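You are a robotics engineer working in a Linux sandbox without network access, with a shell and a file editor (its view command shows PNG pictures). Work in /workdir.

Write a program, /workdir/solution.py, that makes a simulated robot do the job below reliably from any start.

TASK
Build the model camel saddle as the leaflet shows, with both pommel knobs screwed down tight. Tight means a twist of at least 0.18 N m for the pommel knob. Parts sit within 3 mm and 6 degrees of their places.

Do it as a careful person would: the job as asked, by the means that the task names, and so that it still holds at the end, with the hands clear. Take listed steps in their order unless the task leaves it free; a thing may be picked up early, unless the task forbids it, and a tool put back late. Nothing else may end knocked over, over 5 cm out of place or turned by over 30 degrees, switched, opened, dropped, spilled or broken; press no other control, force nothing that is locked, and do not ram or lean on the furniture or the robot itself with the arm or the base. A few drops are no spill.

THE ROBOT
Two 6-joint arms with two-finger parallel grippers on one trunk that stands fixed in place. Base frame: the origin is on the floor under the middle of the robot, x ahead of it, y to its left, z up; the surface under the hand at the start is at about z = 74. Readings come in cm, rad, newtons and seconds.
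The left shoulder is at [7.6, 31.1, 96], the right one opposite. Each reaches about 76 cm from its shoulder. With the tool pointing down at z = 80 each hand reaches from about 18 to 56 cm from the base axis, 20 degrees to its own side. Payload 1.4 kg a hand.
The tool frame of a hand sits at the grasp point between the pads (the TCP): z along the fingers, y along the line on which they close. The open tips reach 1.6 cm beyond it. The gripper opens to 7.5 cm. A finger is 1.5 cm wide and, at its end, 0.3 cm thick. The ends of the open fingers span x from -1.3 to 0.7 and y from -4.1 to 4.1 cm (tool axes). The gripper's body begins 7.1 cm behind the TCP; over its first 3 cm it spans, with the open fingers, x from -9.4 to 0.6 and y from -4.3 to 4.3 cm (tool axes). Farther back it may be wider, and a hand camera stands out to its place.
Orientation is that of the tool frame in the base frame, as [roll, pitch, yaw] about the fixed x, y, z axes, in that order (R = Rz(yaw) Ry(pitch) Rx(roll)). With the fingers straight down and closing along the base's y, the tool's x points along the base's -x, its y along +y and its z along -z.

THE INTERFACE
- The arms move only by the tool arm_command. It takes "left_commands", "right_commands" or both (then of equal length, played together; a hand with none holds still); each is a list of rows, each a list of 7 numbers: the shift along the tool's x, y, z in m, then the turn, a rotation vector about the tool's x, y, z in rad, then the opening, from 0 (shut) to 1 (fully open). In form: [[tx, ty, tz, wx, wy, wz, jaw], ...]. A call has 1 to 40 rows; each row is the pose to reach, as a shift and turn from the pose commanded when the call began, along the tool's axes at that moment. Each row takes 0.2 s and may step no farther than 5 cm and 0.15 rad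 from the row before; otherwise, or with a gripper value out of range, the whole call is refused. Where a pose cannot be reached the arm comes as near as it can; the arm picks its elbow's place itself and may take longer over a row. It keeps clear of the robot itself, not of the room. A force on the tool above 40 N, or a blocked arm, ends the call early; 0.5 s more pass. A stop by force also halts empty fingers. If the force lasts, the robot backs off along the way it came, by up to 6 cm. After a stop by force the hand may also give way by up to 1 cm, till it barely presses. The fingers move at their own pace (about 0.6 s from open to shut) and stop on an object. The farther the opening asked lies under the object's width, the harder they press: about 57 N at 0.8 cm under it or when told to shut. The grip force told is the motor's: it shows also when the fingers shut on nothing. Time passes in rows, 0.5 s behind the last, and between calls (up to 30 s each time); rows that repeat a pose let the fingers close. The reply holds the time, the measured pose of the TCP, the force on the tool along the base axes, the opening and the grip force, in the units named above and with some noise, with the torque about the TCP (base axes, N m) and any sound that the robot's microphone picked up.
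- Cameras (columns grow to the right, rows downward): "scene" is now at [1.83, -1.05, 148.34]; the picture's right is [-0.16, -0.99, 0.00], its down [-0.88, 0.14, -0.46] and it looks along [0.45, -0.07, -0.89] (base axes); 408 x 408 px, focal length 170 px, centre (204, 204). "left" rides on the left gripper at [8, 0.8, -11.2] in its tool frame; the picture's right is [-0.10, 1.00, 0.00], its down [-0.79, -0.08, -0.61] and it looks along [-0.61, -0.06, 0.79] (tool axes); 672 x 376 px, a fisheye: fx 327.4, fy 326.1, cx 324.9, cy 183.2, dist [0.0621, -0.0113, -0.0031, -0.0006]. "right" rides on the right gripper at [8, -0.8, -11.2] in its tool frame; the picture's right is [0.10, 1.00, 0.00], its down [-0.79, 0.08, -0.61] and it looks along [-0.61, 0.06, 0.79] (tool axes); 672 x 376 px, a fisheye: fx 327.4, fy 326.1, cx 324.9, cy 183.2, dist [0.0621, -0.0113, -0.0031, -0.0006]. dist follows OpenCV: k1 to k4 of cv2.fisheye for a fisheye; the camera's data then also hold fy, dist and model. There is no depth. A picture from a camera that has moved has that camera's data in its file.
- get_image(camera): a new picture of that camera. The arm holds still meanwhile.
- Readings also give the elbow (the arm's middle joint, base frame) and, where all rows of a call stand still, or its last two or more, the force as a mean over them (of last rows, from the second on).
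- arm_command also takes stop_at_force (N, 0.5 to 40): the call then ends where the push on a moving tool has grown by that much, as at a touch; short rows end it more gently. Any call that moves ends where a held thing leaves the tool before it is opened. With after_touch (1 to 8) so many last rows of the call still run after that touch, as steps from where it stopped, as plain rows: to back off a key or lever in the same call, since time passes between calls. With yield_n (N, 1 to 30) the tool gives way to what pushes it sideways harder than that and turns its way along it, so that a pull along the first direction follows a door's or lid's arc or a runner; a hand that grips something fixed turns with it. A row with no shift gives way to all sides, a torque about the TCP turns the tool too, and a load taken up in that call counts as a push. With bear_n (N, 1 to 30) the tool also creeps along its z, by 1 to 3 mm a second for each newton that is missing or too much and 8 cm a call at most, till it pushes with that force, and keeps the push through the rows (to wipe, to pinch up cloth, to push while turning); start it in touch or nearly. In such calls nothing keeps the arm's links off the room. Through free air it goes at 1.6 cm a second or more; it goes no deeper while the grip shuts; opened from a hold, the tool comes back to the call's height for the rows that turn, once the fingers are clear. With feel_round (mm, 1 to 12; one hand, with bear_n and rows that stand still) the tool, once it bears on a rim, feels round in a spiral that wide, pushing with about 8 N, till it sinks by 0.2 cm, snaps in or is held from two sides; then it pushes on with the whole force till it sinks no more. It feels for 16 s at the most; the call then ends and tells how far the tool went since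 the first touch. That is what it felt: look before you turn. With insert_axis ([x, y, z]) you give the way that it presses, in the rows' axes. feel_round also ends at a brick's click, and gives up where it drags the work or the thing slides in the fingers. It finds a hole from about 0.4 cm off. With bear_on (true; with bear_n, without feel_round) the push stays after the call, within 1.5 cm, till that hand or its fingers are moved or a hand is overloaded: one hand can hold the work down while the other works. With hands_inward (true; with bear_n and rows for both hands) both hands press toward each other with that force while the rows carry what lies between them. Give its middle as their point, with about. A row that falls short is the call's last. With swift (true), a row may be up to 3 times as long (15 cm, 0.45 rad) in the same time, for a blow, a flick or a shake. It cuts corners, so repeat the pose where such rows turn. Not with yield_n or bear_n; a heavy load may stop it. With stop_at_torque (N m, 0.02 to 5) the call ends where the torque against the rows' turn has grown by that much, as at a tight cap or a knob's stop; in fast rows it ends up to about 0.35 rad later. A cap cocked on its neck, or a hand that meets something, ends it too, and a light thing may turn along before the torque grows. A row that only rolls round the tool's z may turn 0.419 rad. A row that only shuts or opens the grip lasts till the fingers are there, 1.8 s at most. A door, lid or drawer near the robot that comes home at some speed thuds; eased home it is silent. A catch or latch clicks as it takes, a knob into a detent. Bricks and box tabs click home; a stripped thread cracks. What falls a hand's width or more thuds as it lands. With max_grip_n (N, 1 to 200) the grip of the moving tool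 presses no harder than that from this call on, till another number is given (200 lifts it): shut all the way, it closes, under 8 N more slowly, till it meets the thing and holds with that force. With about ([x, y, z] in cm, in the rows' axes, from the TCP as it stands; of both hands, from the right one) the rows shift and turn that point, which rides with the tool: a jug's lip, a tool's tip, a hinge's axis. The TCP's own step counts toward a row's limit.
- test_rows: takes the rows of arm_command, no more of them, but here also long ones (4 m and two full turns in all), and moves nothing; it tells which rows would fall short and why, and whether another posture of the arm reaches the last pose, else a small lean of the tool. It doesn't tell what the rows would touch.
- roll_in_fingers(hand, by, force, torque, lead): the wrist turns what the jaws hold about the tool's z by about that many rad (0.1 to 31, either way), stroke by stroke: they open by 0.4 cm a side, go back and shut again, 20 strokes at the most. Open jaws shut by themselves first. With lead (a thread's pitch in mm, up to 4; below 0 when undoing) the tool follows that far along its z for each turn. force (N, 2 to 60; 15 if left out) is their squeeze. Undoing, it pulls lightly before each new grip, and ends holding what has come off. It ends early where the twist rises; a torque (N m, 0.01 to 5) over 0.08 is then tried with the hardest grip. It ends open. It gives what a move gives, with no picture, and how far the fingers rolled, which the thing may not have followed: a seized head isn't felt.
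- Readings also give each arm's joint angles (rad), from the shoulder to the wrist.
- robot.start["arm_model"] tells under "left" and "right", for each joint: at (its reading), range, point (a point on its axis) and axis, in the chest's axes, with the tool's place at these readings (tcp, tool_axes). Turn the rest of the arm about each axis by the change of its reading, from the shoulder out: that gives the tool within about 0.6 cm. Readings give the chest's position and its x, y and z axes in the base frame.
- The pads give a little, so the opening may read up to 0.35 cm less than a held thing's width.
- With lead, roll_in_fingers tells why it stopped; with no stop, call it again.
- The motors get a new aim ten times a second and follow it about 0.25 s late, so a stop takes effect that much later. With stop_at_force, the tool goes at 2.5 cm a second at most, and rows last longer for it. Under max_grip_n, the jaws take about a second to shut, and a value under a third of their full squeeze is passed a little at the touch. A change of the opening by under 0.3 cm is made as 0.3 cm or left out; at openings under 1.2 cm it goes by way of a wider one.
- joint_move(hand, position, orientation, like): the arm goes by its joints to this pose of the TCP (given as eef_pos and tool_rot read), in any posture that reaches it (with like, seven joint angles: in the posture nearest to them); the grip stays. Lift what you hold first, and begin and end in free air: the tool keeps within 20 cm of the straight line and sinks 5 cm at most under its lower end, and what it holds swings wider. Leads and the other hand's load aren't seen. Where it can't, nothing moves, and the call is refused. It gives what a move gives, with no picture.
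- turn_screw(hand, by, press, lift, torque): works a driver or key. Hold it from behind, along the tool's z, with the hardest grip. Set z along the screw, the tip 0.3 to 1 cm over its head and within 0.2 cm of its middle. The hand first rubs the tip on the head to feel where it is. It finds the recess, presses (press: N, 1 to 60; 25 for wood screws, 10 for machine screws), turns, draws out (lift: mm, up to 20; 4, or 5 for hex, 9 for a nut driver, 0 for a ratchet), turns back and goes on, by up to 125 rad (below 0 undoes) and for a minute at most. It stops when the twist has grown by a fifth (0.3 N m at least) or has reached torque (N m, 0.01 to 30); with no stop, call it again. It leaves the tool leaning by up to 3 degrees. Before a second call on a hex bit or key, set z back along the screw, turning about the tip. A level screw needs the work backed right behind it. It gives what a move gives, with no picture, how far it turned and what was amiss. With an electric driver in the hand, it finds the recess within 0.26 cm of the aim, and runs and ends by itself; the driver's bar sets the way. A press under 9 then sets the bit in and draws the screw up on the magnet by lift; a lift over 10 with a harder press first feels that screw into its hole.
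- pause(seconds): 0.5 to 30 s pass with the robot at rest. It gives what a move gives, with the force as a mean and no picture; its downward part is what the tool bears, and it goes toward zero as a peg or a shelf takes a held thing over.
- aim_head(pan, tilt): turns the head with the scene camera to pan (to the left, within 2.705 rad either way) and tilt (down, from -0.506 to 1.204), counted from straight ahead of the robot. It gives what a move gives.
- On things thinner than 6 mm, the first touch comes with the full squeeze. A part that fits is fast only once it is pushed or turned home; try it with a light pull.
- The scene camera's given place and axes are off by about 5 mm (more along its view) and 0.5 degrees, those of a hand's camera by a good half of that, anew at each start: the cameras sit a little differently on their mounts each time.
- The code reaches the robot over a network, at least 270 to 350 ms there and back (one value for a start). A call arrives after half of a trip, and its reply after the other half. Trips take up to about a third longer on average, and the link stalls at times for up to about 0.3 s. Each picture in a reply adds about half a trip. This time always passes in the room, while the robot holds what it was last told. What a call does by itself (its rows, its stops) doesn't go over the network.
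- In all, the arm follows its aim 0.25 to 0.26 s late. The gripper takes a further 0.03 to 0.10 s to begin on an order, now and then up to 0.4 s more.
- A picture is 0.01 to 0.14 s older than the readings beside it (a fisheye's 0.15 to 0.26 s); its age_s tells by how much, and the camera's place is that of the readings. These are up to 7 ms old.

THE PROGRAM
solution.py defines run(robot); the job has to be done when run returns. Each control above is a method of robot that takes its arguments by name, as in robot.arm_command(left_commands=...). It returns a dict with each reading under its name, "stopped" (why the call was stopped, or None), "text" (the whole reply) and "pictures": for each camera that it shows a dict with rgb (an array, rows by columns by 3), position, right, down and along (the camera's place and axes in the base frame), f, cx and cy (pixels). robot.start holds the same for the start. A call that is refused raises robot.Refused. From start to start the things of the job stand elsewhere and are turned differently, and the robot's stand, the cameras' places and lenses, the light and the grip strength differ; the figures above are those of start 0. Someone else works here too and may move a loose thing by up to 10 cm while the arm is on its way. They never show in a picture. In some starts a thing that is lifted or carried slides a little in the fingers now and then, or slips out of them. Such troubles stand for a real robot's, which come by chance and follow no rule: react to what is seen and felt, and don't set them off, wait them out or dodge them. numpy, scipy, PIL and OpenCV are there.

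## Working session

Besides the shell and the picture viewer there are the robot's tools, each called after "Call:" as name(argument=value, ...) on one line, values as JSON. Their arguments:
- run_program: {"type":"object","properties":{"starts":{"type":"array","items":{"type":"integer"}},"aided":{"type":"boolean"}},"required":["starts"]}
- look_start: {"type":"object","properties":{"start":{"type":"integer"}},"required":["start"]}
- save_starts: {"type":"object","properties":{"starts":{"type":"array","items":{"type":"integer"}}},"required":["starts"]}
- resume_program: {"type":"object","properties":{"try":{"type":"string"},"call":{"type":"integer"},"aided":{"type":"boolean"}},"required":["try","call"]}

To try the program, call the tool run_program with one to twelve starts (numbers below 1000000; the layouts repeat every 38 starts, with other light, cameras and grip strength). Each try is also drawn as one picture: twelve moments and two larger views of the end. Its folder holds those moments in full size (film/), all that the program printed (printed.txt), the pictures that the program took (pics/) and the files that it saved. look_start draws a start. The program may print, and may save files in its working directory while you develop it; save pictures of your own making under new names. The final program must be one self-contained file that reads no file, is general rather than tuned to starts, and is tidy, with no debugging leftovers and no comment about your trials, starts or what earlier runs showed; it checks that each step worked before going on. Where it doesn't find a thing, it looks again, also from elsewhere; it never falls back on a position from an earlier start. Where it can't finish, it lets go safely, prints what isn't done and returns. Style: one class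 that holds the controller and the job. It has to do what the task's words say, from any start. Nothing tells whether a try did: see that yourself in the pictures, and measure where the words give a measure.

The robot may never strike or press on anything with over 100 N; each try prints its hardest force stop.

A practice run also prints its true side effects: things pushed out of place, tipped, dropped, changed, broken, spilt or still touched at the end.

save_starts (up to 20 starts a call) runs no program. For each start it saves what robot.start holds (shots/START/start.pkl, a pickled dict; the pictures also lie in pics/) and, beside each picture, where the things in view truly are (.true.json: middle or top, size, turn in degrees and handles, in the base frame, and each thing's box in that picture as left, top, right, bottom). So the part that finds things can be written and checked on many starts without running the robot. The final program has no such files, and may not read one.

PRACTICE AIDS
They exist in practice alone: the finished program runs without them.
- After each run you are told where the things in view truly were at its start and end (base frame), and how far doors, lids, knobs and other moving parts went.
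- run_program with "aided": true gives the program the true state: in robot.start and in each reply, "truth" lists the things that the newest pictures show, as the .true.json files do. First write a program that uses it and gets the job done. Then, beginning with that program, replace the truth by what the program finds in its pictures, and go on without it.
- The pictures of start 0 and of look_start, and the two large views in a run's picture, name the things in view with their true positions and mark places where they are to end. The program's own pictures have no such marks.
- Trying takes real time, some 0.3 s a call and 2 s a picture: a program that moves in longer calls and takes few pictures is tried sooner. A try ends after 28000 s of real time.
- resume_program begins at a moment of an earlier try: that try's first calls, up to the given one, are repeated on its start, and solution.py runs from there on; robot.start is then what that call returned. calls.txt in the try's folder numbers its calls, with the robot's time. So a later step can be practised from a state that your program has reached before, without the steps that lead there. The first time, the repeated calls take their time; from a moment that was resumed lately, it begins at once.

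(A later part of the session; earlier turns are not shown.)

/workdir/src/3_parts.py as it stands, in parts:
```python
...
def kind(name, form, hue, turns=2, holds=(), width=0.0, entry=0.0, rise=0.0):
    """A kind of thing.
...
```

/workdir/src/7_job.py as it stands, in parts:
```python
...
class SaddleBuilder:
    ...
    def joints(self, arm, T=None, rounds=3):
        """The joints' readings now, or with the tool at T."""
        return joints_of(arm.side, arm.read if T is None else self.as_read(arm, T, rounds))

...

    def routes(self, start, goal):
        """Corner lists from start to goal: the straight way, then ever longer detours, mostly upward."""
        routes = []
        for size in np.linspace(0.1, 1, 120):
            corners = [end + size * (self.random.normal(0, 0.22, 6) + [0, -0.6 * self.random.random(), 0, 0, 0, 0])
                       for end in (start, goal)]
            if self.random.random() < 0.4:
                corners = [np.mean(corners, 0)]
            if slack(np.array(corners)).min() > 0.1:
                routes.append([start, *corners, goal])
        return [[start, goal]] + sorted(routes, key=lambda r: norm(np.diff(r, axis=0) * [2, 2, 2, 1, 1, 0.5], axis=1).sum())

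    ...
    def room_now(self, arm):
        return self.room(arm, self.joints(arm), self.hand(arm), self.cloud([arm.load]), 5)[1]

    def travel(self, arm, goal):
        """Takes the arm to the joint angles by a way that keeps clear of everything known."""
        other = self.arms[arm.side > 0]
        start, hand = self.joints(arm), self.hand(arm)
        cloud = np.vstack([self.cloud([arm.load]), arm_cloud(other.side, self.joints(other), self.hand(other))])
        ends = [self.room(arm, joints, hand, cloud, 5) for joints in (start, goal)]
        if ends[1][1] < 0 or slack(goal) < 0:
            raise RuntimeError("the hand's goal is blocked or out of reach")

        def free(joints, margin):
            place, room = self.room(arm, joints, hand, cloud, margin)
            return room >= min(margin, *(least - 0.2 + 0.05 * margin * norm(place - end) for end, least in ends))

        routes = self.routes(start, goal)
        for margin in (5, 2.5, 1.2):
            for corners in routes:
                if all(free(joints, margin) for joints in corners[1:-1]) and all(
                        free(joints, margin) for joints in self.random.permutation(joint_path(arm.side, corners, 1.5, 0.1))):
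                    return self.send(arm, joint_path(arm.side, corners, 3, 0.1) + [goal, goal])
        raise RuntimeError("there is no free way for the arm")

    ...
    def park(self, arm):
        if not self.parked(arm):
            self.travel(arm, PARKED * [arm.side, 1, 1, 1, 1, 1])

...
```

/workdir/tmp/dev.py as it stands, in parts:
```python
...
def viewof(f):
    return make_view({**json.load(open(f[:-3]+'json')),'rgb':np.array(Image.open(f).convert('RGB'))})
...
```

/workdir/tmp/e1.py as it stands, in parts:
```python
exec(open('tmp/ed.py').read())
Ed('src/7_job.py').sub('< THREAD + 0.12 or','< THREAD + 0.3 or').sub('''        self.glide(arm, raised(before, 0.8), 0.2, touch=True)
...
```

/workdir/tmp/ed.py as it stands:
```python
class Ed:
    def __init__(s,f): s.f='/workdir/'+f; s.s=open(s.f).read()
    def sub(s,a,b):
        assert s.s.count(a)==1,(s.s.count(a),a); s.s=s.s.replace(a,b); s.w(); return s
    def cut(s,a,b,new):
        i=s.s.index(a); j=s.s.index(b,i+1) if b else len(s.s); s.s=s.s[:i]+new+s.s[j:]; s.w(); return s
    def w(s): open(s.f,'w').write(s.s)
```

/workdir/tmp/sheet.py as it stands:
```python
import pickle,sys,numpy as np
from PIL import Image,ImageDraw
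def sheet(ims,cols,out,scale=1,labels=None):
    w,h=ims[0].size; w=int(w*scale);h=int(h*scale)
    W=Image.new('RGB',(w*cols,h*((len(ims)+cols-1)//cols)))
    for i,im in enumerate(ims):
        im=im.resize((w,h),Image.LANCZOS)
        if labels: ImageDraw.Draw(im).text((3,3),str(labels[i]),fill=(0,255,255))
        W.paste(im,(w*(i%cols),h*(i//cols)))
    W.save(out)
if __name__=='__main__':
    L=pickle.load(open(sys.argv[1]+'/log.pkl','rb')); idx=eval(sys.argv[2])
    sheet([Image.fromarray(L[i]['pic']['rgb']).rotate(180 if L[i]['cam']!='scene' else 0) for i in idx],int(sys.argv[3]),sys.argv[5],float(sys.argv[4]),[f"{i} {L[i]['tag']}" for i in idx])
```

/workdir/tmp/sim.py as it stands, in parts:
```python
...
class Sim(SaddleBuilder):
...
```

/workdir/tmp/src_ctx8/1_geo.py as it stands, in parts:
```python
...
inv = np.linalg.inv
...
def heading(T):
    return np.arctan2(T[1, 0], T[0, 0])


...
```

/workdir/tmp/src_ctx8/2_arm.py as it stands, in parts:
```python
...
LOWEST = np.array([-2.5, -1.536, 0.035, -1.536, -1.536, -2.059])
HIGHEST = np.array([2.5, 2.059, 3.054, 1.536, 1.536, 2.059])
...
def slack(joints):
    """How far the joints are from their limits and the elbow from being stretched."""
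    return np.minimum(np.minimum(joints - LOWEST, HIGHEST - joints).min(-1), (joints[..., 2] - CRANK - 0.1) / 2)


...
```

```bash
cd /workdir && sed -n 296,347p src/7_job.py; cat src/6_find.py; cat tmp/devjob.py; cat tmp/replay.py
```

```text
    def measure_hold(self, view):
        """Measures how the load sits between the pads: as it was gripped, as it was last found, or as it has slid since.

        An arch, held by its round post, may also have spun about it.
        """
        arm, sort = view.arm, view.arm.load.kind
        tool, others = self.tool(arm), self.bodies([arm.load])
        level = pose(R=ry(np.arctan2(tool[2, 0], tool[2, 2])))

        def fitted(hold, slide=0.05, sink=0.11, sway=0.025, start=0.0):
            turns = [0.004 + arm.lean / 30, sway * (not sort.round), 0.8 * sway if sort is ARCH else 0.006]
            span = adjoint(inv(hold) @ level) * [slide, 0.04, -sink, *turns]
            return fit_edges(view, [(sort.form, tool @ hold, span)], 0 * span, others, (5, 3, 2), start)

        if arm.width < sort.width - 0.6:
            raise RuntimeError(f"the {sort.name} has slipped out")
        unmoved, fit = fitted(arm.gripped), fitted(arm.taken)
        if grade_of(unmoved) > max(grade_of(fit) - 0.05, 1.0):
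            fit, arm.taken = unmoved, arm.gripped
        if grade_of(fit) < max(arm.grade - 0.15, 0.85):
            sways = [0] if sort.round else (0, -1.3, 1.3) if fit.share > 0.4 else 1.3 * np.arange(-4, 5)
            spins = (-4.5, -3, -1.5, 1.5, 3, 4.5) if sort is ARCH else ()
            starts = chain(product((0, -1.3, 1.3), [0], (0, 0.8, 1.7, 2.7), [0], sways, [0]),
                           product([0], [0], (0, 0.8), [0], (0, -1.3, 1.3), spins))
            slid = max((fitted(arm.taken, 0.25, 0.6, 0.055, start) for start in starts), key=grade_of)
            if grade_of(slid) > grade_of(fit) + 0.15 + 3 / (fit.amount + 1):
                fit, arm.taken = slid, inv(tool) @ slid.poses[0]
        self.last_fit = fit
        if fit.share > 0.3:
            arm.hold, arm.grade = inv(tool) @ fit.poses[0], grade_of(fit)

    # ------------------------------------------------------------ finding

    def spot(self, view, thing, radius):
        """Looks for a thing in a picture, within the radius of its last place."""
        members = self.group(thing)
        spots = spots_on(self.table, 0.8 if thing.kind.round else 1.5)
        spots = spots[norm(spots - thing.T[:3, 3], axis=1) < radius]
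        if thing.kind.round:
            spots = spots[in_picture(view, spots + 1.5 * UP, 1.7, SIGHT + 4)]
        others = self.bodies(members)
        T, grade = find(view, [(part.kind, inv(thing.T) @ part.T) for part in members], spots, others)
        if grade and thing.kind.round:
            rival = KNOB if thing.kind is COLLAR else COLLAR
            nearby = table_grid(0.5, *(T[:2, 3:] + [-1.5, 1.6]))
            grade -= find(view, [(rival, np.eye(4))], nearby, others)[1]
        if grade > 0.1:
            self.shift(thing, T)
            if thing.kind is SEAT:
                self.count_diamonds(view, thing)
            thing.lost, thing.doubt = 0.0, 1.0

# ---------------------------------------------------------------- finding things


def table_grid(step, xs=(14, 100), ys=(-80, 80)):
    return np.stack(np.meshgrid(np.arange(*xs, step), np.arange(*ys, step), TABLE), -1).reshape(-1, 3)


def pixels_of(view, points):
    return project(view, apply(inv(view.T), points))


def in_picture(view, points, margin, distance):
    """Which of the points lie within the distance and show in the picture, with a margin in cm round them."""
    around = points[:, None] + margin * np.vstack([np.eye(3), -np.eye(3)])
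    return usable(view, pixels_of(view, around)).all(1) & (norm(points - view.T[:3, 3], axis=1) < distance)


def table_colour(view):
    pixels = pixels_of(view, table_grid(1, (22, 66), (-44, 44)))
    samples = np.vstack([lookup(view.colours, pixels[usable(view, pixels)]), view.colours[::60, ::60].reshape(-1, 3)])
    brightness = samples.sum(1)
    return np.median(samples[brightness >= np.percentile(brightness, 55)], 0)


def surroundings(view):
    """The picture without its small dark things."""
    return cv2.morphologyEx(cv2.GaussianBlur(view.colours, (0, 0), 2), cv2.MORPH_CLOSE, np.ones((71, 71), np.uint8))


def tint_of(view, ground):
    """How dark, how red and how yellow each pixel is beside the colour of the ground."""
    red, green, blue = np.moveaxis(np.log((view.colours + 12) / (ground + 12)), -1, 0).astype(np.float32)
    return -blue, red - green, green - blue


def likeness(tint, hue):
    """How much each pixel looks like a thing of that hue, from 0 to 1."""
    dark, red, yellow = tint
    if hue is None:
        return np.clip((0.5 - dark) * 5, 0, 1) * np.clip(-yellow * 15 - 0.3, 0, 1)
    depth = np.maximum(dark, 0.4)
    miss = np.hypot(red / depth - hue[0], yellow / depth - hue[1]) / 0.12
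    return np.clip((dark - 0.25) * 4, 0, 1) * (0.25 + 0.75 * np.exp(-0.5 * miss ** 2))


def find_table(view):
    """An upright prism on the table's outline: the hull of the largest patch of its colour."""
    points = table_grid(1, (5, 125), (-90, 90))
    pixels = pixels_of(view, points)
    dark, red, yellow = lookup(np.dstack(tint_of(view, table_colour(view))), pixels).T
    glare = lookup(view.colours, pixels)[:, 1] > 240
    plain = usable(view, pixels) & (dark < 0.75) & (red < 0.17) & (yellow < 0.25) & ((yellow > -0.08) | glare)
    plain = cv2.morphologyEx(np.uint8(plain).reshape(180, 120), cv2.MORPH_OPEN, np.ones((3, 3), np.uint8))
    patches = cv2.connectedComponents(plain)[1].ravel()
    if not patches.any():
        raise RuntimeError("the table is not in view")
    top = points[patches == np.bincount(patches)[1:].argmax() + 1]
    return solid(np.vstack([top - 99 * UP, top + 99 * UP]))


def spots_on(table, step):
    """Places on the table where a thing may stand, also those in front that the robot hides from its head."""
    spots = table_grid(step)
    return spots[np.maximum(depth_in(table, spots), depth_in(table, spots + [6, 0, 0])) > 2]


def colour_test(view, parts, others):
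    """A function that tells, for shifts of a pose of the (kind, local pose) parts, how well the picture's colours fit.

    It returns the likeness within the parts' outline and the likeness just outside it.
    """
    tint = tint_of(view, surroundings(view) if parts[0][0].round else table_colour(view))
    known = covered(view, [(piece, inv(view.T) @ T) for form, T in others if form is not BEAM_SHADE
                           for piece in form.solids], 1)
    known |= ~usable(view, np.indices(view.size).T, 0)
    maps, samples = [], []
    for sort, local in parts:
        cloud = sort.form.cloud[sort.form.cloud[:, 2] > 0.9]
        maps.append(cv2.GaussianBlur(np.where(known, 0.2, likeness(tint, sort.hue)).astype(np.float32), (0, 0), 0.7))
        samples.append(apply(local, cloud[np.linspace(0, len(cloud) - 1, 100 // (len(parts) + 1)).astype(int)]))
    corners = np.vstack([apply(local, sort.form.hull.corners) for sort, local in parts])
    corners = corners[np.unique((corners @ unit(box([0, 0, 0], [2, 2, 2], 1).corners + 0.01).T).argmax(0))]
    directions = ring(1, 0, sides=12)[:, :2]
    anything = np.max(maps, 0)

    def test(T, shifts):
        inside = np.mean([lookup(image, pixels_of(view, apply(T, points) + shifts[:, None])).mean(1)
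                          for image, points in zip(maps, samples)], 0)
        pixels = pixels_of(view, apply(T, corners) + shifts[:, None])
        margin = 1 + 0.8 * view.focal[0] / norm(T[:3, 3] + shifts - view.T[:3, 3], axis=1)
        rim = np.take_along_axis(pixels, (pixels @ directions.T).argmax(1)[..., None], 1) + margin[:, None, None] * directions
        rim = np.hstack([rim + share * (np.roll(rim, 1, 1) - rim) for share in (0.25, 0.75)])
        return inside, lookup(anything, rim).mean(1)

    return test


def find(view, parts, spots, others):
    """The best pose of the (kind, local pose) parts on one of the spots of the table, and its grade; 0 if there is none.

    Colours propose poses; each is then fitted to the picture's edges and has to stand that test.
    """
    main = parts[0][0]
    spots = spots[usable(view, pixels_of(view, spots + 1.5 * UP), -30)]
    spots = spots[first_hit(view.T[:3, 3], spots + [4, 0, 1.5], [(BEAM_SHADE, np.eye(4))]) > 1]
    if not len(spots):
        return None, 0.0
    test = colour_test(view, parts, others)
    even = main is not LEAFLET and norm(sum(local[:2, 3] for _, local in parts)) < 2
    period = np.pi if even else 2 * np.pi
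    angles = np.zeros(1) if main.round else np.arange(0, period - 0.01, rad(10))
    scores = np.array([np.subtract(*test(pose(R=rz(angle)), spots)) for angle in angles])
    if main is LEAFLET:
        scores[np.stack([np.sin(angles), -np.cos(angles)], 1) @ unit(view.T[:2, 3] - spots[:, :2]).T < 0.5] = 0
    span = freedom(1, 1, 0, 0, 0, 0 if main.round else 0.1)
    best, best_grade = None, 0.0
    for _ in range(12):
        i, j = np.unravel_index(scores.argmax(), scores.shape)
        if scores[i, j] < 0.15:
            break
        scores[np.ix_(np.abs(wrap(angles - angles[i], period)) < 0.2, norm(spots - spots[j], axis=1) < 2)] = 0
        T = pose(spots[j], rz(angles[i]))
        if main.round:
            shifts = table_grid(0.2, (-1.4, 1.5), (-1.4, 1.5)) * [1, 1, 0]
            T = pose(shifts[scan_edges(view, [(main.form, T)], shifts, 1.0, others).argmax()]) @ T
        reach = int(np.clip((0.4 if main.round else 1.5) * view.focal[0] / norm(view.T[:3, 3] - spots[j]), 4, 16))
        movers = [(sort.form, T @ local, adjoint(inv(local)) @ span) for sort, local in parts]
        fit = fit_edges(view, movers, 0 * span, others, (reach, reach * 2 // 3, 3, 2))
        T = T @ twist(span @ fit.state)
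        match = np.subtract(*test(T, np.zeros((1, 3))))[0]
        grade = fit.share + fit.worst + match
        alone = all(norm((T - other)[:3, 3]) > 3.2 for _, other in others)
        enough = fit.amount > (8 if main.round else 15)
        if alone and enough and fit.share > 0.5 and fit.worst > 0.4 and match > 0.22 and grade > best_grade:
            best, best_grade = T, grade
    return best, best_grade
import pickle, time, traceback
np.set_printoptions(precision=2, suppress=True, linewidth=200)
NAMES = {'saddle frame': FRAME, 'arch rack': ARCH_RACK, 'lattice rack': LATTICE_RACK, 'saddle seat': SEAT, 'pommel collar': COLLAR,
         'pommel knob': KNOB, 'side lattice': LATTICE, 'saddle arch': ARCH, 'leaflet': LEAFLET}
def truthT(t): return pose([t['centre'][0], t['centre'][1], t['foot_top_z'][0]], rz(rad(t['yaw'])))
def six(T): return untwist(T) * [1, 1, 1, 57.3, 57.3, 57.3]
NOTES = open('notes.txt' if 'KIND_DEV' not in globals() else '/dev/null', 'w')
class Tap:
    def __init__(s, robot): s.r = robot; s.n = 0; s.start = robot.start; s.Refused = robot.Refused; s.last = robot.start; s.truth = robot.start.get('truth', [])
    def __getattr__(s, name):
        def f(**kw):
            r = getattr(s.r, name)(**kw); s.n += 1; s.last = r
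            if r.get('truth'): s.truth = r['truth']
            return r
        return f
class Dev(SaddleBuilder):
    def __init__(s, robot):
        s.log = []; s.depth = 0; R = Tap(robot)
        if 'left' not in R.start.get('pictures', {}) or 'right' not in R.start['pictures']:
            R.start = dict(R.pause(seconds=1)); R.start['pictures'] = {}; R.start['truth'] = []
            for c in ('left', 'right', 'scene'):
                r = R.get_image(camera=c); R.start['pictures'].update(r['pictures']); R.start['truth'] += r.get('truth') or []
        super().__init__(R)
    def p(s, *a): print(f'[{s.robot.n}]', *a, file=NOTES, flush=True)
    def snap(s):
        return dict(arms=[dict(vars(a), load=None if a.load is None else s.things.index(a.load)) for a in s.arms],
                    things=[dict(vars(t), tag=None, found=None, kind=t.kind.name, base=None if t.base is None else s.things.index(t.base)) for t in s.things])
    def send(s, arm, path, *a, **o):
        r = super().send(arm, path, *a, **o); poses = [tool_of(arm.side, path[-1])]
        odd = {k: v for k, v in r.items() if v and not k.startswith(('left_', 'right_', 'chest', 'head', 'time', 'text', 'truth', 'pictures')) and 'allow' not in k}
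        s.log.append(dict(n=s.robot.n, what='send', arm=arm.name, goal=poses[-1], read=arm.read, aim=arm.aim, touch=bool(a and a[0] or o.get('touch')), last=path[-1] - path[max(len(path) - 6, 0)], force=r[arm.name + '_contact_force']))
        if VERBOSE > 2 or odd and not o.get("stop_at_torque"): s.p('  send', arm.name, len(poses), 'miss', six(pose(-poses[-1][:3, 3]) @ arm.read @ pose(R=poses[-1][:3, :3].T)), 'F', r[arm.name + '_contact_force'], 'w', arm.width, odd or '')
        return r
    def picture(s, camera):
        v = super().picture(camera)
        s.log.append(dict(n=s.robot.n, what='pic', cam=camera, truth=s.robot.last.get('truth'), **s.snap())); return v
    def match(s, view, things, *a):
        top = not s.depth; s.depth += 1; C = view.T; T0 = [t.T for t in things]; t0 = time.process_time()
        try: super().match(view, things, *a)
        finally: s.depth -= 1
        if top:
            s.log.append(dict(n=s.robot.n, what='match', cam=view.T, **s.snap()))
            if VERBOSE > 1 or any(t.seen is False for t in things):
                s.p('  match', view.arm.name[0], 'cam', six(inv(C) @ view.T).round(1), ' '.join(f"{t.kind.name.replace(' ', '')[-7:]}{'' if t.seen else '!!'}:{t.found.share:.2f}/{t.found.worst:.2f}n{t.found.amount:.0f}d{norm((t.T - T)[:3, 3]):.1f}" for t, T in zip(things, T0) if t.seen is not None), f'{time.process_time() - t0:.1f}s')
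    def held_error(s, a):
        """true place of the load less the believed one, in the load's axes, gauge taken from the nearest big thing"""
        s.bodies(); tr = s.robot.last.get('truth') or []; L = a.load
        c = [t for t in tr if NAMES.get(t['name']) is L.kind]
        ref = [(norm((o.T - L.T)[:2, 3]), o.T @ inv(min(truthT(t) @ o.kind.turns, key=lambda A: gap(A, o.T)[1]))) for o in s.standing() if not o.kind.round
               for t in tr if NAMES.get(t['name']) is o.kind and norm((truthT(t) - o.T)[:3, 3]) < 2]
        if not c: return ''
        G = min(ref, key=lambda r: r[0])[1] if ref else np.eye(4)
        t = min(c, key=lambda t: norm((truthT(t) - L.T)[:3, 3])); C = L.kind.form.hull.middle
        return f"true-believed {apply(inv(L.T) @ G, t['centre']) - C} yaw {wrap(t['yaw'] - np.degrees(heading(inv(G) @ L.T)), 180) * (not L.kind.round):.1f} tilt {t['tilt']}/{np.degrees(np.arccos(min(L.T[2, 2], 1))):.1f}"
    def measure_hold(s, view):
        a = view.arm; H = a.hold; K = a.taken
        try: super().measure_hold(view)
        finally:
            f = s.last_fit
            if VERBOSE > 1 or norm((a.hold - H)[:3, 3]) > .25 or K is not a.taken: s.p('  hold' + '*' * (K is not a.taken), a.load.kind.name, f'{f.share:.2f} {f.worst:.2f} n{f.amount:.0f} c{f.cost:.0f}', six(inv(K) @ a.hold), s.held_error(a))
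            s.log.append(dict(n=s.robot.n, what='hold', cam=view.T, **s.snap()))
    def come_down(s, arm, thing, goal, heights, *a):
        n = s.robot.n; ok = super().come_down(arm, thing, goal, heights, *a); G = raised(goal(), heights[-1]); T = s.tool(arm)
        s.log.append(dict(n=s.robot.n, what='down', more=(s.robot.n - n) // 2 - len(heights), err=s.held_error(arm) if arm.load else ''))
        if VERBOSE > 1 or (s.robot.n - n) // 2 - len(heights) > 4: s.p(' down' if ok else ' BLOCKED', (s.robot.n - n) // 2 - len(heights), 'more; miss', T[:3, 3] - G[:3, 3], six(T @ inv(G))[3:], s.held_error(arm) if arm.load else '')
        return ok
    def pick(s, plan, slot=None, errand=None):
        arm, thing, take = plan.arm, plan.thing, plan.take
        s.p('PICK', arm.name[0], thing.kind.name, thing.T[:2, 3].round(), 'at', take[:2, 3].round(1), 'pitch', round(np.degrees(np.arccos(-take[2, 2]))), 'yaw', round(np.degrees(heading(take @ pose(R=DOWN)))), f'cost {plan.cost:.1f}')
        super().pick(plan, slot, errand)
        if VERBOSE > 1: s.p(' picked w', arm.width, 'error', six(s.error_at(arm, arm.read)))
    def spot(s, view, thing, radius):
        was = thing.lost; T = thing.T; super().spot(view, thing, radius)
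        if thing.T is not T:
            c = [norm((truthT(t) - thing.T)[:3, 3]) for t in s.robot.truth if NAMES.get(t['name']) is thing.kind]
            if VERBOSE > 1 or was < 99 or c and min(c) > 2: s.p('found', thing.kind.name, thing.T[:2, 3].round(1), view.arm and view.arm.name, 'moved', round(min(norm((T - thing.T)[:3, 3]), 99), 1), 'err', c and round(min(c), 1))
    def calibrate(s, arm):
        M = arm.mount
        try: super().calibrate(arm)
        finally: s.p('calib', arm.name[0], six(inv(M) @ arm.mount)[:3], 'err', six(s.error_at(arm, arm.read)).round(1))
    def thread_holds(s, arm, post):
        r = super().thread_holds(arm, post); a, b, rise = s.last_fit
        s.p(f'  pull {r} stayed {a.share:.2f} lifted {b.share:.2f} n{a.amount:.0f} rise {rise:.2f}', [round(t['foot_top_z'][0] - TABLE, 1) for t in s.robot.truth if t['name'] in ('saddle arch', 'pommel knob')]); return r
    def survey(s):
        super().survey(); s.p('surveyed')
    def check_seat(s, view, thing):
        T = thing.T
        try: super().check_seat(view, thing)
        finally:
            f = s.last_fit; s.log.append(dict(n=s.robot.n, what='seat', kind=thing.kind.name, share=f.share, dz=(f.poses[0] - T)[2, 3]))
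            if VERBOSE > 1 or f.share < .45 or abs((f.poses[0] - T)[2, 3]) > .2: s.p(f'  seat {f.share:.2f} dz {(f.poses[0] - T)[2, 3]:.2f}')
    def attempt(s, action, *a):
        def g(*a):
            try: action(*a)
            except Exception as x:
                s.p('TROUBLE', " < ".join(f"{f.name}:{f.lineno}" for f in traceback.extract_tb(x.__traceback__)[::-1][:9] if f.name not in ('g', 'work')).replace('SaddleBuilder', '')); raise
        if action == s.retreat: return super().attempt(action, *a)
        return super().attempt(g, *a)
    def stroke(s, arm, start, axis, idle, careful):
        r = super().stroke(arm, start, axis, idle, careful)
        if VERBOSE > 1 or r[1] > .08: s.p('  stroke', np.array(r), 'idle', np.array([np.median(idle), np.std(idle[:60]), len(idle)]), 'lag', np.degrees(joints_of(arm.side, arm.aim) - s.joints(arm))[5].round(1))
        return r
    def set_down(s, arm, target):
        s.p('SET DOWN', target[:3, 3], round(np.degrees(heading(target)))); super().set_down(arm, target)
    def insert(s, arm, base, local):
        n = len([e for e in s.log if e['what'] == 'down']); k = arm.load.kind
        super().insert(arm, base, local); D = [e for e in s.log if e['what'] == 'down'][n:]
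        if k is not KNOB and len(D) > 1: s.p('INSERT tries', len(D), D[0]['err'])
    def show(s):
        tr = s.robot.truth; fr = [t for t in tr if t['name'] == 'saddle frame']
        if fr:
            B = inv(truthT(fr[0])); o = ''
            for t in tr:
                q = apply(B, [*t['centre'][:2], t['foot_top_z'][0]])
                if abs(q[0]) < 12 and abs(q[1]) < 8 and t is not fr[0]: o += f" {t['name'].split()[1]}{q} y{wrap(t['yaw'] - fr[0]['yaw'], 180):.0f} t{t['tilt']}"
            s.p(' truth frame', fr[0]['centre'][:2], fr[0]['yaw'], o)
    def build(s):
        try: super().build()
        except Exception as x: s.p("FAILED", repr(x), " < ".join(f"{f.name}:{f.lineno}" for f in traceback.extract_tb(x.__traceback__)[::-1][:7]))
        finally: s.show(); pickle.dump(s.log, open('log.pkl', 'wb'))
def run(robot): Dev(robot).build()
VERBOSE = 1
exec(open('/workdir/tmp/dev.py').read())
import copy
START=pickle.load(open('/workdir/shots/0/start.pkl','rb'))
class Fake:
    class Refused(Exception): pass
    start=START
class Re(SaddleBuilder):
    def picture(s,c): return viewof(s.file)
def restore(e,table):
    s=Re(Fake());s.file=e['file'];s.table=table
    s.things=[Record(**dict(t,tag=object(),kind=KIND[t['kind']])) for t in e['things']]
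    for t in s.things: t.base=None if t.base is None else s.things[t.base]
    for a,d in zip(s.arms,e['arms']):
        vars(a).update(d);a.load=None if a.load is None else s.things[a.load]
    s.frame=next(t for t in s.things if t.kind is FRAME)
    return s,s.arms[e['cam']=='right']
def table_of(P):
    e=[p for p in P if p['cam']=='scene'][0];v=viewof(e['file'])
    v.blind=hidden_by_robot(v,[(s,np.array([1.2*s,0,1.7,1.2,0,0])) for s in (1,-1)]);return find_table(v)
def cases(folders,every=1):
    for d in folders:
        L,P=pics(d);tab=table_of(P);M={e['n'] for e in L if e['what']=='match'}
        for e in [e for e in P if e['n'] in M and e['cam']!='scene'][::every]: yield d,e,tab,L
def target(s,arm):
    tool=s.tool(arm)[:3,3]
    return min(s.standing(),key=lambda t:min(norm(apply(p.T,p.kind.form.cloud)-tool,axis=1).min() for p in s.group(t)))
def main(folders,out,every):
    R=[];rng=np.random.default_rng(0)
    for d,e,tab,L in cases(folders,every):
        for neg in (0,1):
            s,arm=restore(e,tab)
            if not s.standing(): continue
            t=target(s,arm);T0=t.T;v=s.hand_view(arm);C=v.T;t0=time.time()
            near=norm((t.T-s.tool(arm))[:2,3])<12
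            if neg:
                if not near or t.kind is FRAME and len(s.group(t))>1: continue
                s.shift(t,pose(rz(rng.uniform(0,7))@[rng.uniform(4,9),0,0])@t.T@pose(R=rz(rng.normal(0,.2))))
            s.match(v,s.standing(),*ARGS)
            if t.seen is False: t.doubt=1.;s.match(v,[t],*ARGS)
            R.append(dict(d=d,n=e['n'],neg=neg,near=near,kind=t.kind.name+str(len(s.group(t))),seen=t.seen,share=t.found.share,worst=t.found.worst,amount=t.found.amount,
                          moved=norm((t.T-T0)[:3,3]),cam=six(inv(C)@v.T),time=time.time()-t0,others=[(o.kind.name,o.found.share,o.found.worst,o.seen) for o in s.standing() if o is not t and o.seen is not None]))
    pickle.dump(R,open(out,'wb'))
ARGS=(2.5,) if 'search' in SaddleBuilder.match.__code__.co_varnames[:5] else ()
if __name__=='__main__':
    F=sorted(glob.glob('runs/'+sys.argv[1]));main(F,sys.argv[2],int(sys.argv[3]))
```

```bash
cd /workdir && awk -F'[][]' '$2>=95 && $2<=125' runs/032_start472/notes.txt | cut -c1-200
```

```text
(no output)
```

```bash
cd /workdir && ls runs/032_start472; tail -30 runs/032_start472/notes.txt | cut -c1-220; tail -5 runs/032_start472/printed.txt; cat tmp/drop.py; cat tmp/dev.py
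```

```text
calls.txt
film
film.png
notes.txt
pics
printed.txt
solution.py
[12] calib l [-0.04  0.22 -0.  ] err [-0.3  0.1 -0.  -0.1  0.  -0.6]
[23] calib r [ 0.34  0.2  -0.03] err [-0.2 -0.  -0.3 -2.   1.3  2.2]
[31] surveyed
[31] PICK r knob [ 57. -31.] at [0. 0.] pitch 15 yaw 0 cost 0.8
[59] DROP knob [ 58.16 -29.23  78.6 ] [59.4, -29.1, 75.6] 72 [73.0, 78.1]
[59] PICK r knob [41. -3.] at [0. 0.] pitch 0 yaw 45 cost 0.4
[87] DROP knob [39.18 -1.99 77.86] [36.5, 1.0, 75.5] 180 [74.0, 77.1]
[87] PICK l collar [51. 25.] at [0. 0.] pitch 0 yaw 0 cost 0.4
    self.travel(arm, PARKED * [arm.side, 1, 1, 1, 1, 1])
    ~~~~~~~~~~~^^^^^^^^^^^^^^^^^^^^^^^^^^^^^^^^^^^^^^^^^
  File "solution.py", line 1423, in travel
    raise RuntimeError("there is no free way for the arm")
RuntimeError: there is no free way for the arm
class Drop(Dev):
    def build(s):
        while s.missing(): s.attempt(s.survey)
        for t in [t for t in s.things if t.kind.round] + s.loose(LATTICE)[:1] + s.loose(ARCH)[:1]:
            for k in range(3 if t.kind.round else 1):
                plan = s.plan(t, t.T, t.T)
                if plan is NO_PLAN or not s.attempt(s.pick, plan): s.attempt(s.survey); continue
                a = plan.arm; T = s.tool(a); d = rz(s.random.uniform(0, 7) + s.robot.n) @ [1.2, 0, .4]
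                s.send(a, s.joints(a, np.array([pose(d * i) @ T for i in (1, 2)])))
                a.jaw = 1; s.follow_loads(); a.load = None
                s.send(a, s.joints(a, np.array([pose(d * i) @ T for i in (3, 4, 5, 5)])))
                s.robot.pause(seconds=4); s.attempt(s.retreat, a); s.hand_view(a); tr = s.robot.truth; s.park(a); s.scene_view(0, .95)
                c = min([x for x in tr + s.robot.truth if NAMES.get(x['name']) is t.kind], key=lambda x: norm(x['centre'][:2] - t.T[:2, 3]) - 9 * (x['tilt'] > 3 and not t.kind.round))
                s.p('DROP', t.kind.name, t.T[:3, 3], c['centre'], c['tilt'], c['foot_top_z'])
                t.T = pose([*c['centre'][:2], TABLE]); t.doubt = 1
                if c['tilt'] > 5 or norm(t.T[:2, 3] - T[:2, 3]) > 15: break
        pickle.dump(s.log, open('log.pkl', 'wb'))
def run(robot): Drop(robot).build()
import pickle,sys,time,json
from PIL import Image
import glob
for f in sorted(glob.glob('/workdir/src/[1-7]_*.py')): exec(compile(open(f).read(),f,'exec'))
sys.path.insert(0,'/workdir/tmp')
from sheet import sheet
np.set_printoptions(precision=2,suppress=True,linewidth=200)
def load(run):
    import glob
    return pickle.load(open(glob.glob(f'/workdir/runs/{run}*')[0]+'/log.pkl','rb'))
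def overlay(view,bodies,scale=2,crop=None,others=(),pad=20):
    im=cv2.resize(view.rgb,None,fx=scale,fy=scale,interpolation=cv2.INTER_CUBIC);allp=[]
    for i,(f,T) in enumerate(bodies):
        e=visible_edges(view,f,T,[b for j,b in enumerate(bodies) if j!=i]+list(others),most=5000)
        for p,s in zip(e.pixels,e.sign):
            q=(p+.5)*scale-.5
            cv2.circle(im,(int(q[0]*16),int(q[1]*16)),14,(0,255,0) if s else (0,200,255),-1,cv2.LINE_AA,4)
        allp.append(e.pixels)
    im=Image.fromarray(im)
    if crop:
        a=np.vstack(allp)
        if len(a):
            c=(a.min(0)+a.max(0))/2*scale; im=im.crop((int(c[0]-crop[0]/2),int(c[1]-crop[1]/2),int(c[0]-crop[0]/2)+crop[0],int(c[1]-crop[1]/2)+crop[1]))
    return im.rotate(180) if view.bend is not None else im
def truthT(t): return pose([t['centre'][0],t['centre'][1],t['foot_top_z'][0]],rz(rad(t['yaw'])))
def toolT(rd,h): return pose(rd[h+'_eef_pos'],Rotation.from_euler('xyz',rd[h+'_tool_rot']).as_matrix())
def zoom(view,u0,v0,w,h,scale):
    # crop of the raw (unrotated) picture with a pixel grid
    im=cv2.resize(view.rgb[v0:v0+h,u0:u0+w],None,fx=scale,fy=scale,interpolation=cv2.INTER_CUBIC)
    im=(255*(im/255.)**.7).astype(np.uint8)
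    for u in range((u0//20+1)*20,u0+w,20):
        x=int((u-u0+.5)*scale);cv2.line(im,(x,0),(x,8),(0,255,255));cv2.putText(im,str(u),(x-12,20),0,.4,(0,255,255))
        for v in range((v0//20+1)*20,v0+h,20): cv2.circle(im,(x,int((v-v0+.5)*scale)),1,(0,255,255),-1)
    for v in range((v0//20+1)*20,v0+h,20):
        y=int((v-v0+.5)*scale);cv2.line(im,(0,y),(8,y),(0,255,255));cv2.putText(im,str(v),(10,y+4),0,.4,(0,255,255))
    return Image.fromarray(im)
def crude_blind(v,h):
    pts=np.array([[0,0],[560,0],[572,90],[520,170],[442,242],[428,242],[436,80],[356,80],[356,50],[278,50],[278,226],[260,228],[148,86],[215,30],[215,0]])
    if h=='left': pts=np.array([[150,0],[117,86],[150,150],[257,244],[270,244],[256,92],[345,84],[345,46],[422,46],[424,230],[438,230],[558,88],[490,20],[490,0]])
    else: pts=pts[1:]
    m=np.zeros((376,672),np.uint8);cv2.fillPoly(m,[np.int32([671,375]-pts)],1)
    v.blind=cv2.dilate(m,np.ones((7,7),np.uint8))>0
def rectify(v,T,xs,ys,ppc=40):
    # picture on the plane z=0 of T
    X,Y=np.meshgrid(np.arange(xs[0],xs[1],1/ppc),np.arange(ys[1],ys[0],-1/ppc))
    px=project(v,apply(inv(v.T)@T,np.dstack([X,Y,0*X]))).astype(np.float32)
    im=cv2.remap(v.rgb,px,None,cv2.INTER_CUBIC);im=(255*(im/255.)**.65).astype(np.uint8)
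    for x in range(int(np.ceil(xs[0])),int(xs[1])+1):
        cv2.putText(im,str(x),(int((x-xs[0])*ppc)-4,12),0,.4,(0,255,255))
        for y in range(int(np.ceil(ys[0])),int(ys[1])+1): cv2.circle(im,(int((x-xs[0])*ppc),int((ys[1]-y)*ppc)),1,(0,255,255),-1)
    for y in range(int(np.ceil(ys[0])),int(ys[1])+1): cv2.putText(im,str(y),(2,int((ys[1]-y)*ppc)+4),0,.4,(0,255,255))
    return Image.fromarray(im)
KIND_DEV=1
exec(open('/workdir/tmp/devjob.py').read())
KIND={k.name:k for k in NAMES.values()}
def pics(folder):
    """picture log entries with views (stated camera pose)"""
    L=pickle.load(open(folder+'/log.pkl','rb'));P=[e for e in L if e['what']=='pic']
    files=[f for f in sorted(glob.glob(folder+'/pics/*.png'),key=lambda f:int(f.split('/')[-1].split('_')[0])) if not f.split('/')[-1].startswith('000')]
    assert len(files)>=len(P),(len(files),len(P))
    for e,f in zip(P,files[len(files)-len(P):]): e['file']=f;assert e['cam'] in f
    return L,P
def viewof(f):
    return make_view({**json.load(open(f[:-3]+'json')),'rgb':np.array(Image.open(f).convert('RGB'))})
def alltruth(P):
    out=[]
    for e in P:
        for t in e['truth'] or []:
            if t['name'] in NAMES and not any(o['name']==t['name'] and norm(np.subtract(o['centre'],t['centre']))<1 for o in out): out.append(t)
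    return out
def state_at(L,n,what=None):
    return [e for e in L if e['n']==n and 'things' in e and (what is None or e['what']==what)][-1]
def shot(folder,n,scale=1.5,raw=False,gamma=.7,box=None):
    """overlay of the believed state after the picture of call n"""
    L,P=CACHE.setdefault(folder,None) or CACHE.__setitem__(folder,pics(folder)) or CACHE[folder]
    e=[p for p in P if p['n']<=n][-1];v=viewof(e['file']);s=state_at(L,e['n'])
    if e['cam']!='scene':
        A=s['arms'][e['cam']=='right'];v.T=s['cam'] if not isinstance(s['cam'],str) else v.T;v.blind=hidden_by_hand(v,A['mount'],A['width'])
    v.rgb=(255*(v.rgb/255.)**gamma).astype(np.uint8)
    im=overlay(v,[] if raw else [(KIND[t['kind']].form,t['T']) for t in s['things']],scale)
    return im.crop([int(b*scale) for b in box]) if box else im
CACHE={}
def grid(ims,name,cols=2):
    w,h=ims[0].size;W=Image.new('RGB',(w*cols,h*((len(ims)+cols-1)//cols)))
    for i,im in enumerate(ims): W.paste(im,(i%cols*w,i//cols*h))
    W.save(f'/workdir/pics/{name}.png')
```

```bash
cd /workdir && tail -12 runs/032_start472/calls.txt | cut -c1-400; ls runs/032_start472/pics | tail -6; grep -n trouble runs/032_start472/printed.txt
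```

```text
98 199.7 s arm_command
99 200.0 s get_image
100 202.1 s arm_command
101 202.4 s get_image
102 204.3 s arm_command
103 206.9 s arm_command
104 207.3 s get_image
105 208.9 s arm_command
106 212.4 s arm_command
107 217.2 s pause
108 219.7 s arm_command
109 220.0 s get_image
127_left.json
127_left.png
130_left.json
130_left.png
136_left.json
136_left.png
```

View /workdir/runs/032_start472/film.png

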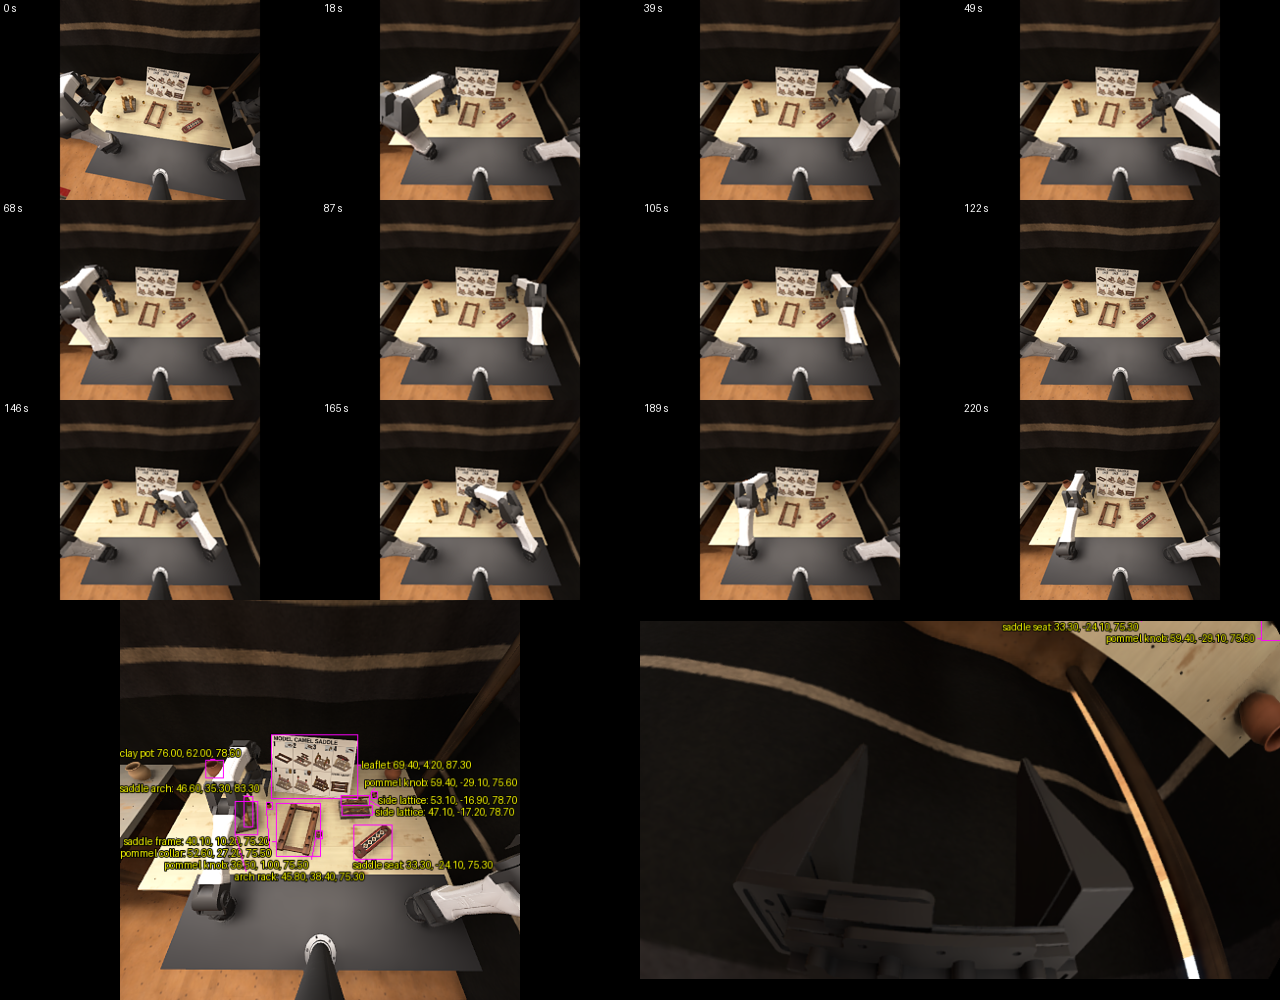

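```bash
cd /workdir && cat tmp/sim.py; cat tmp/simall.sh; cat runs/032_start472/pics/136_left.json
```

```text
exec(open('/workdir/tmp/dev.py').read())
import io,contextlib,traceback
LAY=pickle.load(open('/workdir/tmp/layouts.pkl','rb'))
START=pickle.load(open('/workdir/shots/0/start.pkl','rb'))
class Fake:
    class Refused(Exception): pass
    start=START
    def pause(s,**k): return None
class Sim(SaddleBuilder):
    def __init__(s,n,seed=0,push=None):
        super().__init__(Fake()); L=LAY[n]; s.out=[]; s.rng=np.random.default_rng(seed+100*n); s.push=push; s.views_n=[]
        lf=L['leaflet'] if L['leaflet'] is not None else pose([74,-2,TABLE],rz(rad(-90)))
        T={k:list(v) for k,v in L['T'].items()}; T['leaflet']=[lf]
        if len(T['collar'])<2: T['collar'].append(pose([35,42,TABLE]))
        for t in s.things:
            if not t.base: s.shift(t,T[t.kind.name].pop()); t.lost=0.
        top=np.vstack([apply(lf,[[x,y,0] for x in (-52,52) for y in (-52,11)])]+[apply(t.T,ring(5,0)) for t in s.things if not t.base and t.kind is not LEAFLET])
        s.table=solid(np.vstack([top-99*UP,top+99*UP]))
        for a in s.arms:
            a.read=a.aim=tool_of(a.side,PARKED*[a.side,1,1,1,1,1]); a.calibrated=True
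            a.errors=ERROR_SIGMA*s.rng.normal(size=len(ERROR_SIGMA))*(seed>0); a.errors[-6:]=0
    def note(s,r): return super().note(r) if r else r
    def send(s,arm,path,touch=False,**o):
        q=np.array(path)
        if np.minimum(q-LOWEST,HIGHEST-q).min()<-.03: s.out.append('LIMIT%.2f'%np.minimum(q-LOWEST,HIGHEST-q).min())
        arm.read=arm.aim=tool_of(arm.side,path[-1])
    def set_jaw(s,arm,width): arm.jaw=float(np.clip(width/7.5,0,1)); arm.width=width
    def shut_on(s,arm,t,lean=0): arm.jaw=0; arm.width=t.kind.width
    def draw_out(s,seat):
        s.out.append('HOOK'); super().draw_out(seat); seat.lost=0.; a=[a for a in s.arms if not s.parked(a)][0]
        seat.T=pose([1.7,0,0])@seat.T@pose(R=rz(-.38*np.sign(a.read[1,3]-seat.T[1,3])))
    def hand_view(s,arm):
        v=Record(**vars(arm.lens)); v.T=s.tool(arm)@arm.mount; v.arm=arm; v.blind=None; return v
    def match(s,view,things,search=0):
        for t in things: t.seen=None
    def look(s,arm,thing,search=0,strict=0):
        v=s.hand_view(arm); v.seen=True
        for t in s.standing(): t.seen=None
        return v
    def come_down(s,arm,thing,goal,heights,*a):
        s.glide(arm,raised(goal(),heights[-1])); v=s.hand_view(arm); v.blind=hidden_by_hand(v,arm.mount,arm.width); G=s.group(s.root(thing))
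        n=sum(visible_edges(v,p.kind.form,p.T,s.bodies([p])).weight.sum() for p in G)
        if n<(16 if s.root(thing).kind.round else 80): s.out.append(f'VIEW{n:.0f}')
        return True
    def measure_hold(s,v): pass
    def check_seat(s,v,t): pass
    def screw(s,arm,knob,take):
        s.out[-1]+=f's{s.widest_sweep(arm,knob.T@take)[1]:.1f}'; knob.tight=True; s.set_jaw(arm,5.7); s.move(arm,raised(s.tool(arm),PICK_RISE))
    def pick(s,plan,slot=None,errand=None):
        p=-np.degrees(np.arcsin(plan.hold[2,0]));ln=np.degrees(gap(plan.take,plan.hold)[1])
        s.out.append(f"{'' if errand is None else '>'}{plan.thing.kind.name.split()[-1][0].upper()}{plan.arm.name[0]}{round(p)}{f'~{ln:.0f}' if ln>1 else ''}"+(f"({errand[0,3]:.0f},{errand[1,3]:.0f},{np.degrees(heading(errand))%180:.0f})" if errand is not None else '')+(f'c{plan.cost:.1f}' if plan.cost>2.5 else ''))
        super().pick(plan,slot,errand)
    def approach(s,arm,thing,goal):
        if s.push and s.push(s,s.root(thing),arm):
            s.push=None; t=s.root(thing); cloud=s.cloud(s.group(t)+[arm.load])
            for _ in range(200):
                T=pose(rz(s.rng.uniform(0,7))@[9,0,0])@t.T@pose(R=rz(s.rng.normal(0,.2)))
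                if depth_in(t.kind.form.hull,apply(inv(T),cloud)).max()<-1.5 and depth_in(s.table,apply(T,t.kind.form.hull.corners)).min()>0: break
            s.shift(t,T); s.out.append(f'[push {t.kind.name.split()[-1]} {T[0,3]:.0f},{T[1,3]:.0f}]'); raise RuntimeError('pushed')
        return super().approach(arm,thing,goal)
    def attempt(s,action,*a):
        if action==s.retreat: return super().attempt(action,*a)
        def g(*a):
            try: action(*a)
            except RuntimeError as x:
                if str(x)!='pushed': s.out.append('!'+str(x)[:34].replace(' ','_')+'@'+'<'.join(f.name for f in traceback.extract_tb(x.__traceback__)[::-1][1:3]))
                if s.troubles>=2 and str(x)!='pushed': s.troubles=99
                raise
        return super().attempt(g,*a)
def trial(n,seed=0,push=None):
    s=Sim(n,seed,push); t0=time.time()
    with contextlib.redirect_stdout(io.StringIO()): s.build()
    o=[x for i,x in enumerate(s.out) if x[0]!='!' or x not in s.out[:i]]
    print(f"{n:2d} {'FAIL' if s.undone() else 'ok'} {time.time()-t0:.0f}s",' '.join(o),flush=True); return s
if __name__=='__main__':
    for n in eval(sys.argv[1]): trial(n,int(sys.argv[2]) if len(sys.argv)>2 else 0)
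export OMP_NUM_THREADS=1 OPENBLAS_NUM_THREADS=1
python3 tmp/${3:-sim}.py "list($1)[::2]" $2 > tmp/o1.txt 2>&1 &
python3 tmp/${3:-sim}.py "list($1)[1::2]" $2 > tmp/o2.txt 2>&1; wait; sort -s -n tmp/o1.txt tmp/o2.txt | grep -v "^   *[~^a-z]"
{"position": [45.85, 31.49, 94.29], "right": [0.1093, 0.9939, 0.0095], "down": [0.7862, -0.0923, 0.6112], "along": [0.6084, -0.0593, -0.7915], "f": 327.4, "cx": 324.9, "cy": 183.2, "fy": 326.1, "dist": [0.0621, -0.0113, -0.0031, -0.0006], "model": "fisheye", "age_s": 0.175}
```

```bash
cd /workdir && cat > tmp/noway.py <<'E'
exec(open('/workdir/tmp/sim.py').read().split("if __name__")[0])
s=Sim(16,0)
v=viewof('runs/032_start472/pics/136_left.json')
a=s.arms[0]; a.read=a.aim=v.T@inv(a.mount); a.jaw=1;a.width=7.5
print(a.read[:3,3],s.joints(a),slack(s.joints(a)),s.room_now(a))
for t in s.things: print(t.kind.name,t.T[:3,3],round(np.degrees(heading(t.T))))
R=a.read
ok=0
for i in range(20):
    a.read=R
    t0=time.time()
    try: s.park(a); ok+=1
    except RuntimeError as x: print(x)
print(ok,time.time()-t0)
E
python3 tmp/noway.py
```

```text
Traceback (most recent call last):
  File "/workdir/tmp/noway.py", line 3, in <module>
    v=viewof('runs/032_start472/pics/136_left.json')
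  File "<string>", line 64, in viewof
FileNotFoundError: [Errno 2] No such file or directory: 'runs/032_start472/pics/136_left.jjson'
```

```bash
cd /workdir && sed -i 's/136_left.json/136_left.png/' tmp/noway.py && python3 tmp/noway.py
```

```text
[53.92 30.65 83.18] [ 0.01  1.3   0.35  1.49  0.01 -0.02] 0.003579309551775142 1.0016803858981174
leaflet [69.4  4.1 74. ] -97
frame [40.1 10.2 74. ] -10
arch rack [45.75 38.35 74.  ] -75
arch [44.92 41.44 75.1 ] -75
arch [46.58 35.26 75.1 ] -75
lattice rack [ 50.1  -17.15  74.  ] -87
side lattice [ 47.1  -17.31  75.1 ] -87
side lattice [ 53.1  -16.99  75.1 ] -87
seat [ 33.3 -24.1  74. ] 127
knob [40.8 -3.3 74. ] -166
knob [ 56.2 -31.2  74. ] 27
collar [51.1 25.4 74. ] -160
collar [31.9 45.3 74. ] -70
there is no free way for the arm
there is no free way for the arm
there is no free way for the arm
there is no free way for the arm
there is no free way for the arm
there is no free way for the arm
there is no free way for the arm
there is no free way for the arm
there is no free way for the arm
11 0.17670130729675293
```

```bash
cd /workdir && cp -r src tmp/src_ctx9 && cat tmp/build.py && python3 - <<'E'
exec(open('tmp/ed.py').read())
e=Ed('src/7_job.py')
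e.sub('''    def routes(self, start, goal):''','''    def routes(self, start, goal, count):''')
e.sub('''np.linspace(0.1, 1, 120):''','''np.linspace(0.1, 1, count):''')
e.sub('''            if slack(np.array(corners)).min() > 0.1:
                routes.append([start, *corners, goal])
''','''            routes.append([start, *np.clip(corners, LOWEST + [0.1, 0.1, 0.5, 0.1, 0.1, 0.1], HIGHEST - 0.1), goal])
''')
e.sub('''        routes = self.routes(start, goal)
        for margin in (5, 2.5, 1.2):
            for corners in routes:
''','''        for margin, count in ((5, 100), (2.5, 100), (1.2, 600)):
            for corners in self.routes(start, goal, count):
''')
E
python3 tmp/noway.py | tail -3; awk 'length>120' src/*.py | wc -l
```

```text
import sys,glob
parts=[open(f).read().rstrip('\n') for f in sorted(glob.glob('/workdir/src/[1-7]_*.py'))]+[open(f'/workdir/tmp/{a}.py').read() for a in sys.argv[1:]]
open('/workdir/solution.py','w').write('\n\n\n'.join(parts)+'\n')
compile(open('/workdir/solution.py').read(),'s','exec')
collar [51.1 25.4 74. ] -160
collar [31.9 45.3 74. ] -70
20 0.2169337272644043
31
```

```bash
cd /workdir && cat > tmp/build.py <<'E'
import sys,glob,re
parts=[open(f).read().rstrip('\n') for f in sorted(glob.glob('/workdir/src/[1-7]_*.py'))]+[open(f'/workdir/tmp/{a}.py').read() for a in sys.argv[1:]]
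text='\n\n\n'.join(parts)+'\n'
if len(sys.argv)==1: text=re.sub(r' *self\.last_fit = .*\n','',text)
open('/workdir/solution.py','w').write(text)
compile(text,'s','exec')
E
python3 tmp/build.py devjob v2 && cat tmp/v2.py tmp/brief.sh
```

```text
VERBOSE = 2
# brief notes of a run: picks, troubles, retries
grep -v "  match\|  hold \|^\[[0-9]*\]  down [0-4]\|picked w\|  stroke\|  seat 0.[5-9]\|SET DOWN\|surveyed\|None moved 99\|truth frame" runs/$1/notes.txt | cut -c1-${2:-130}
```

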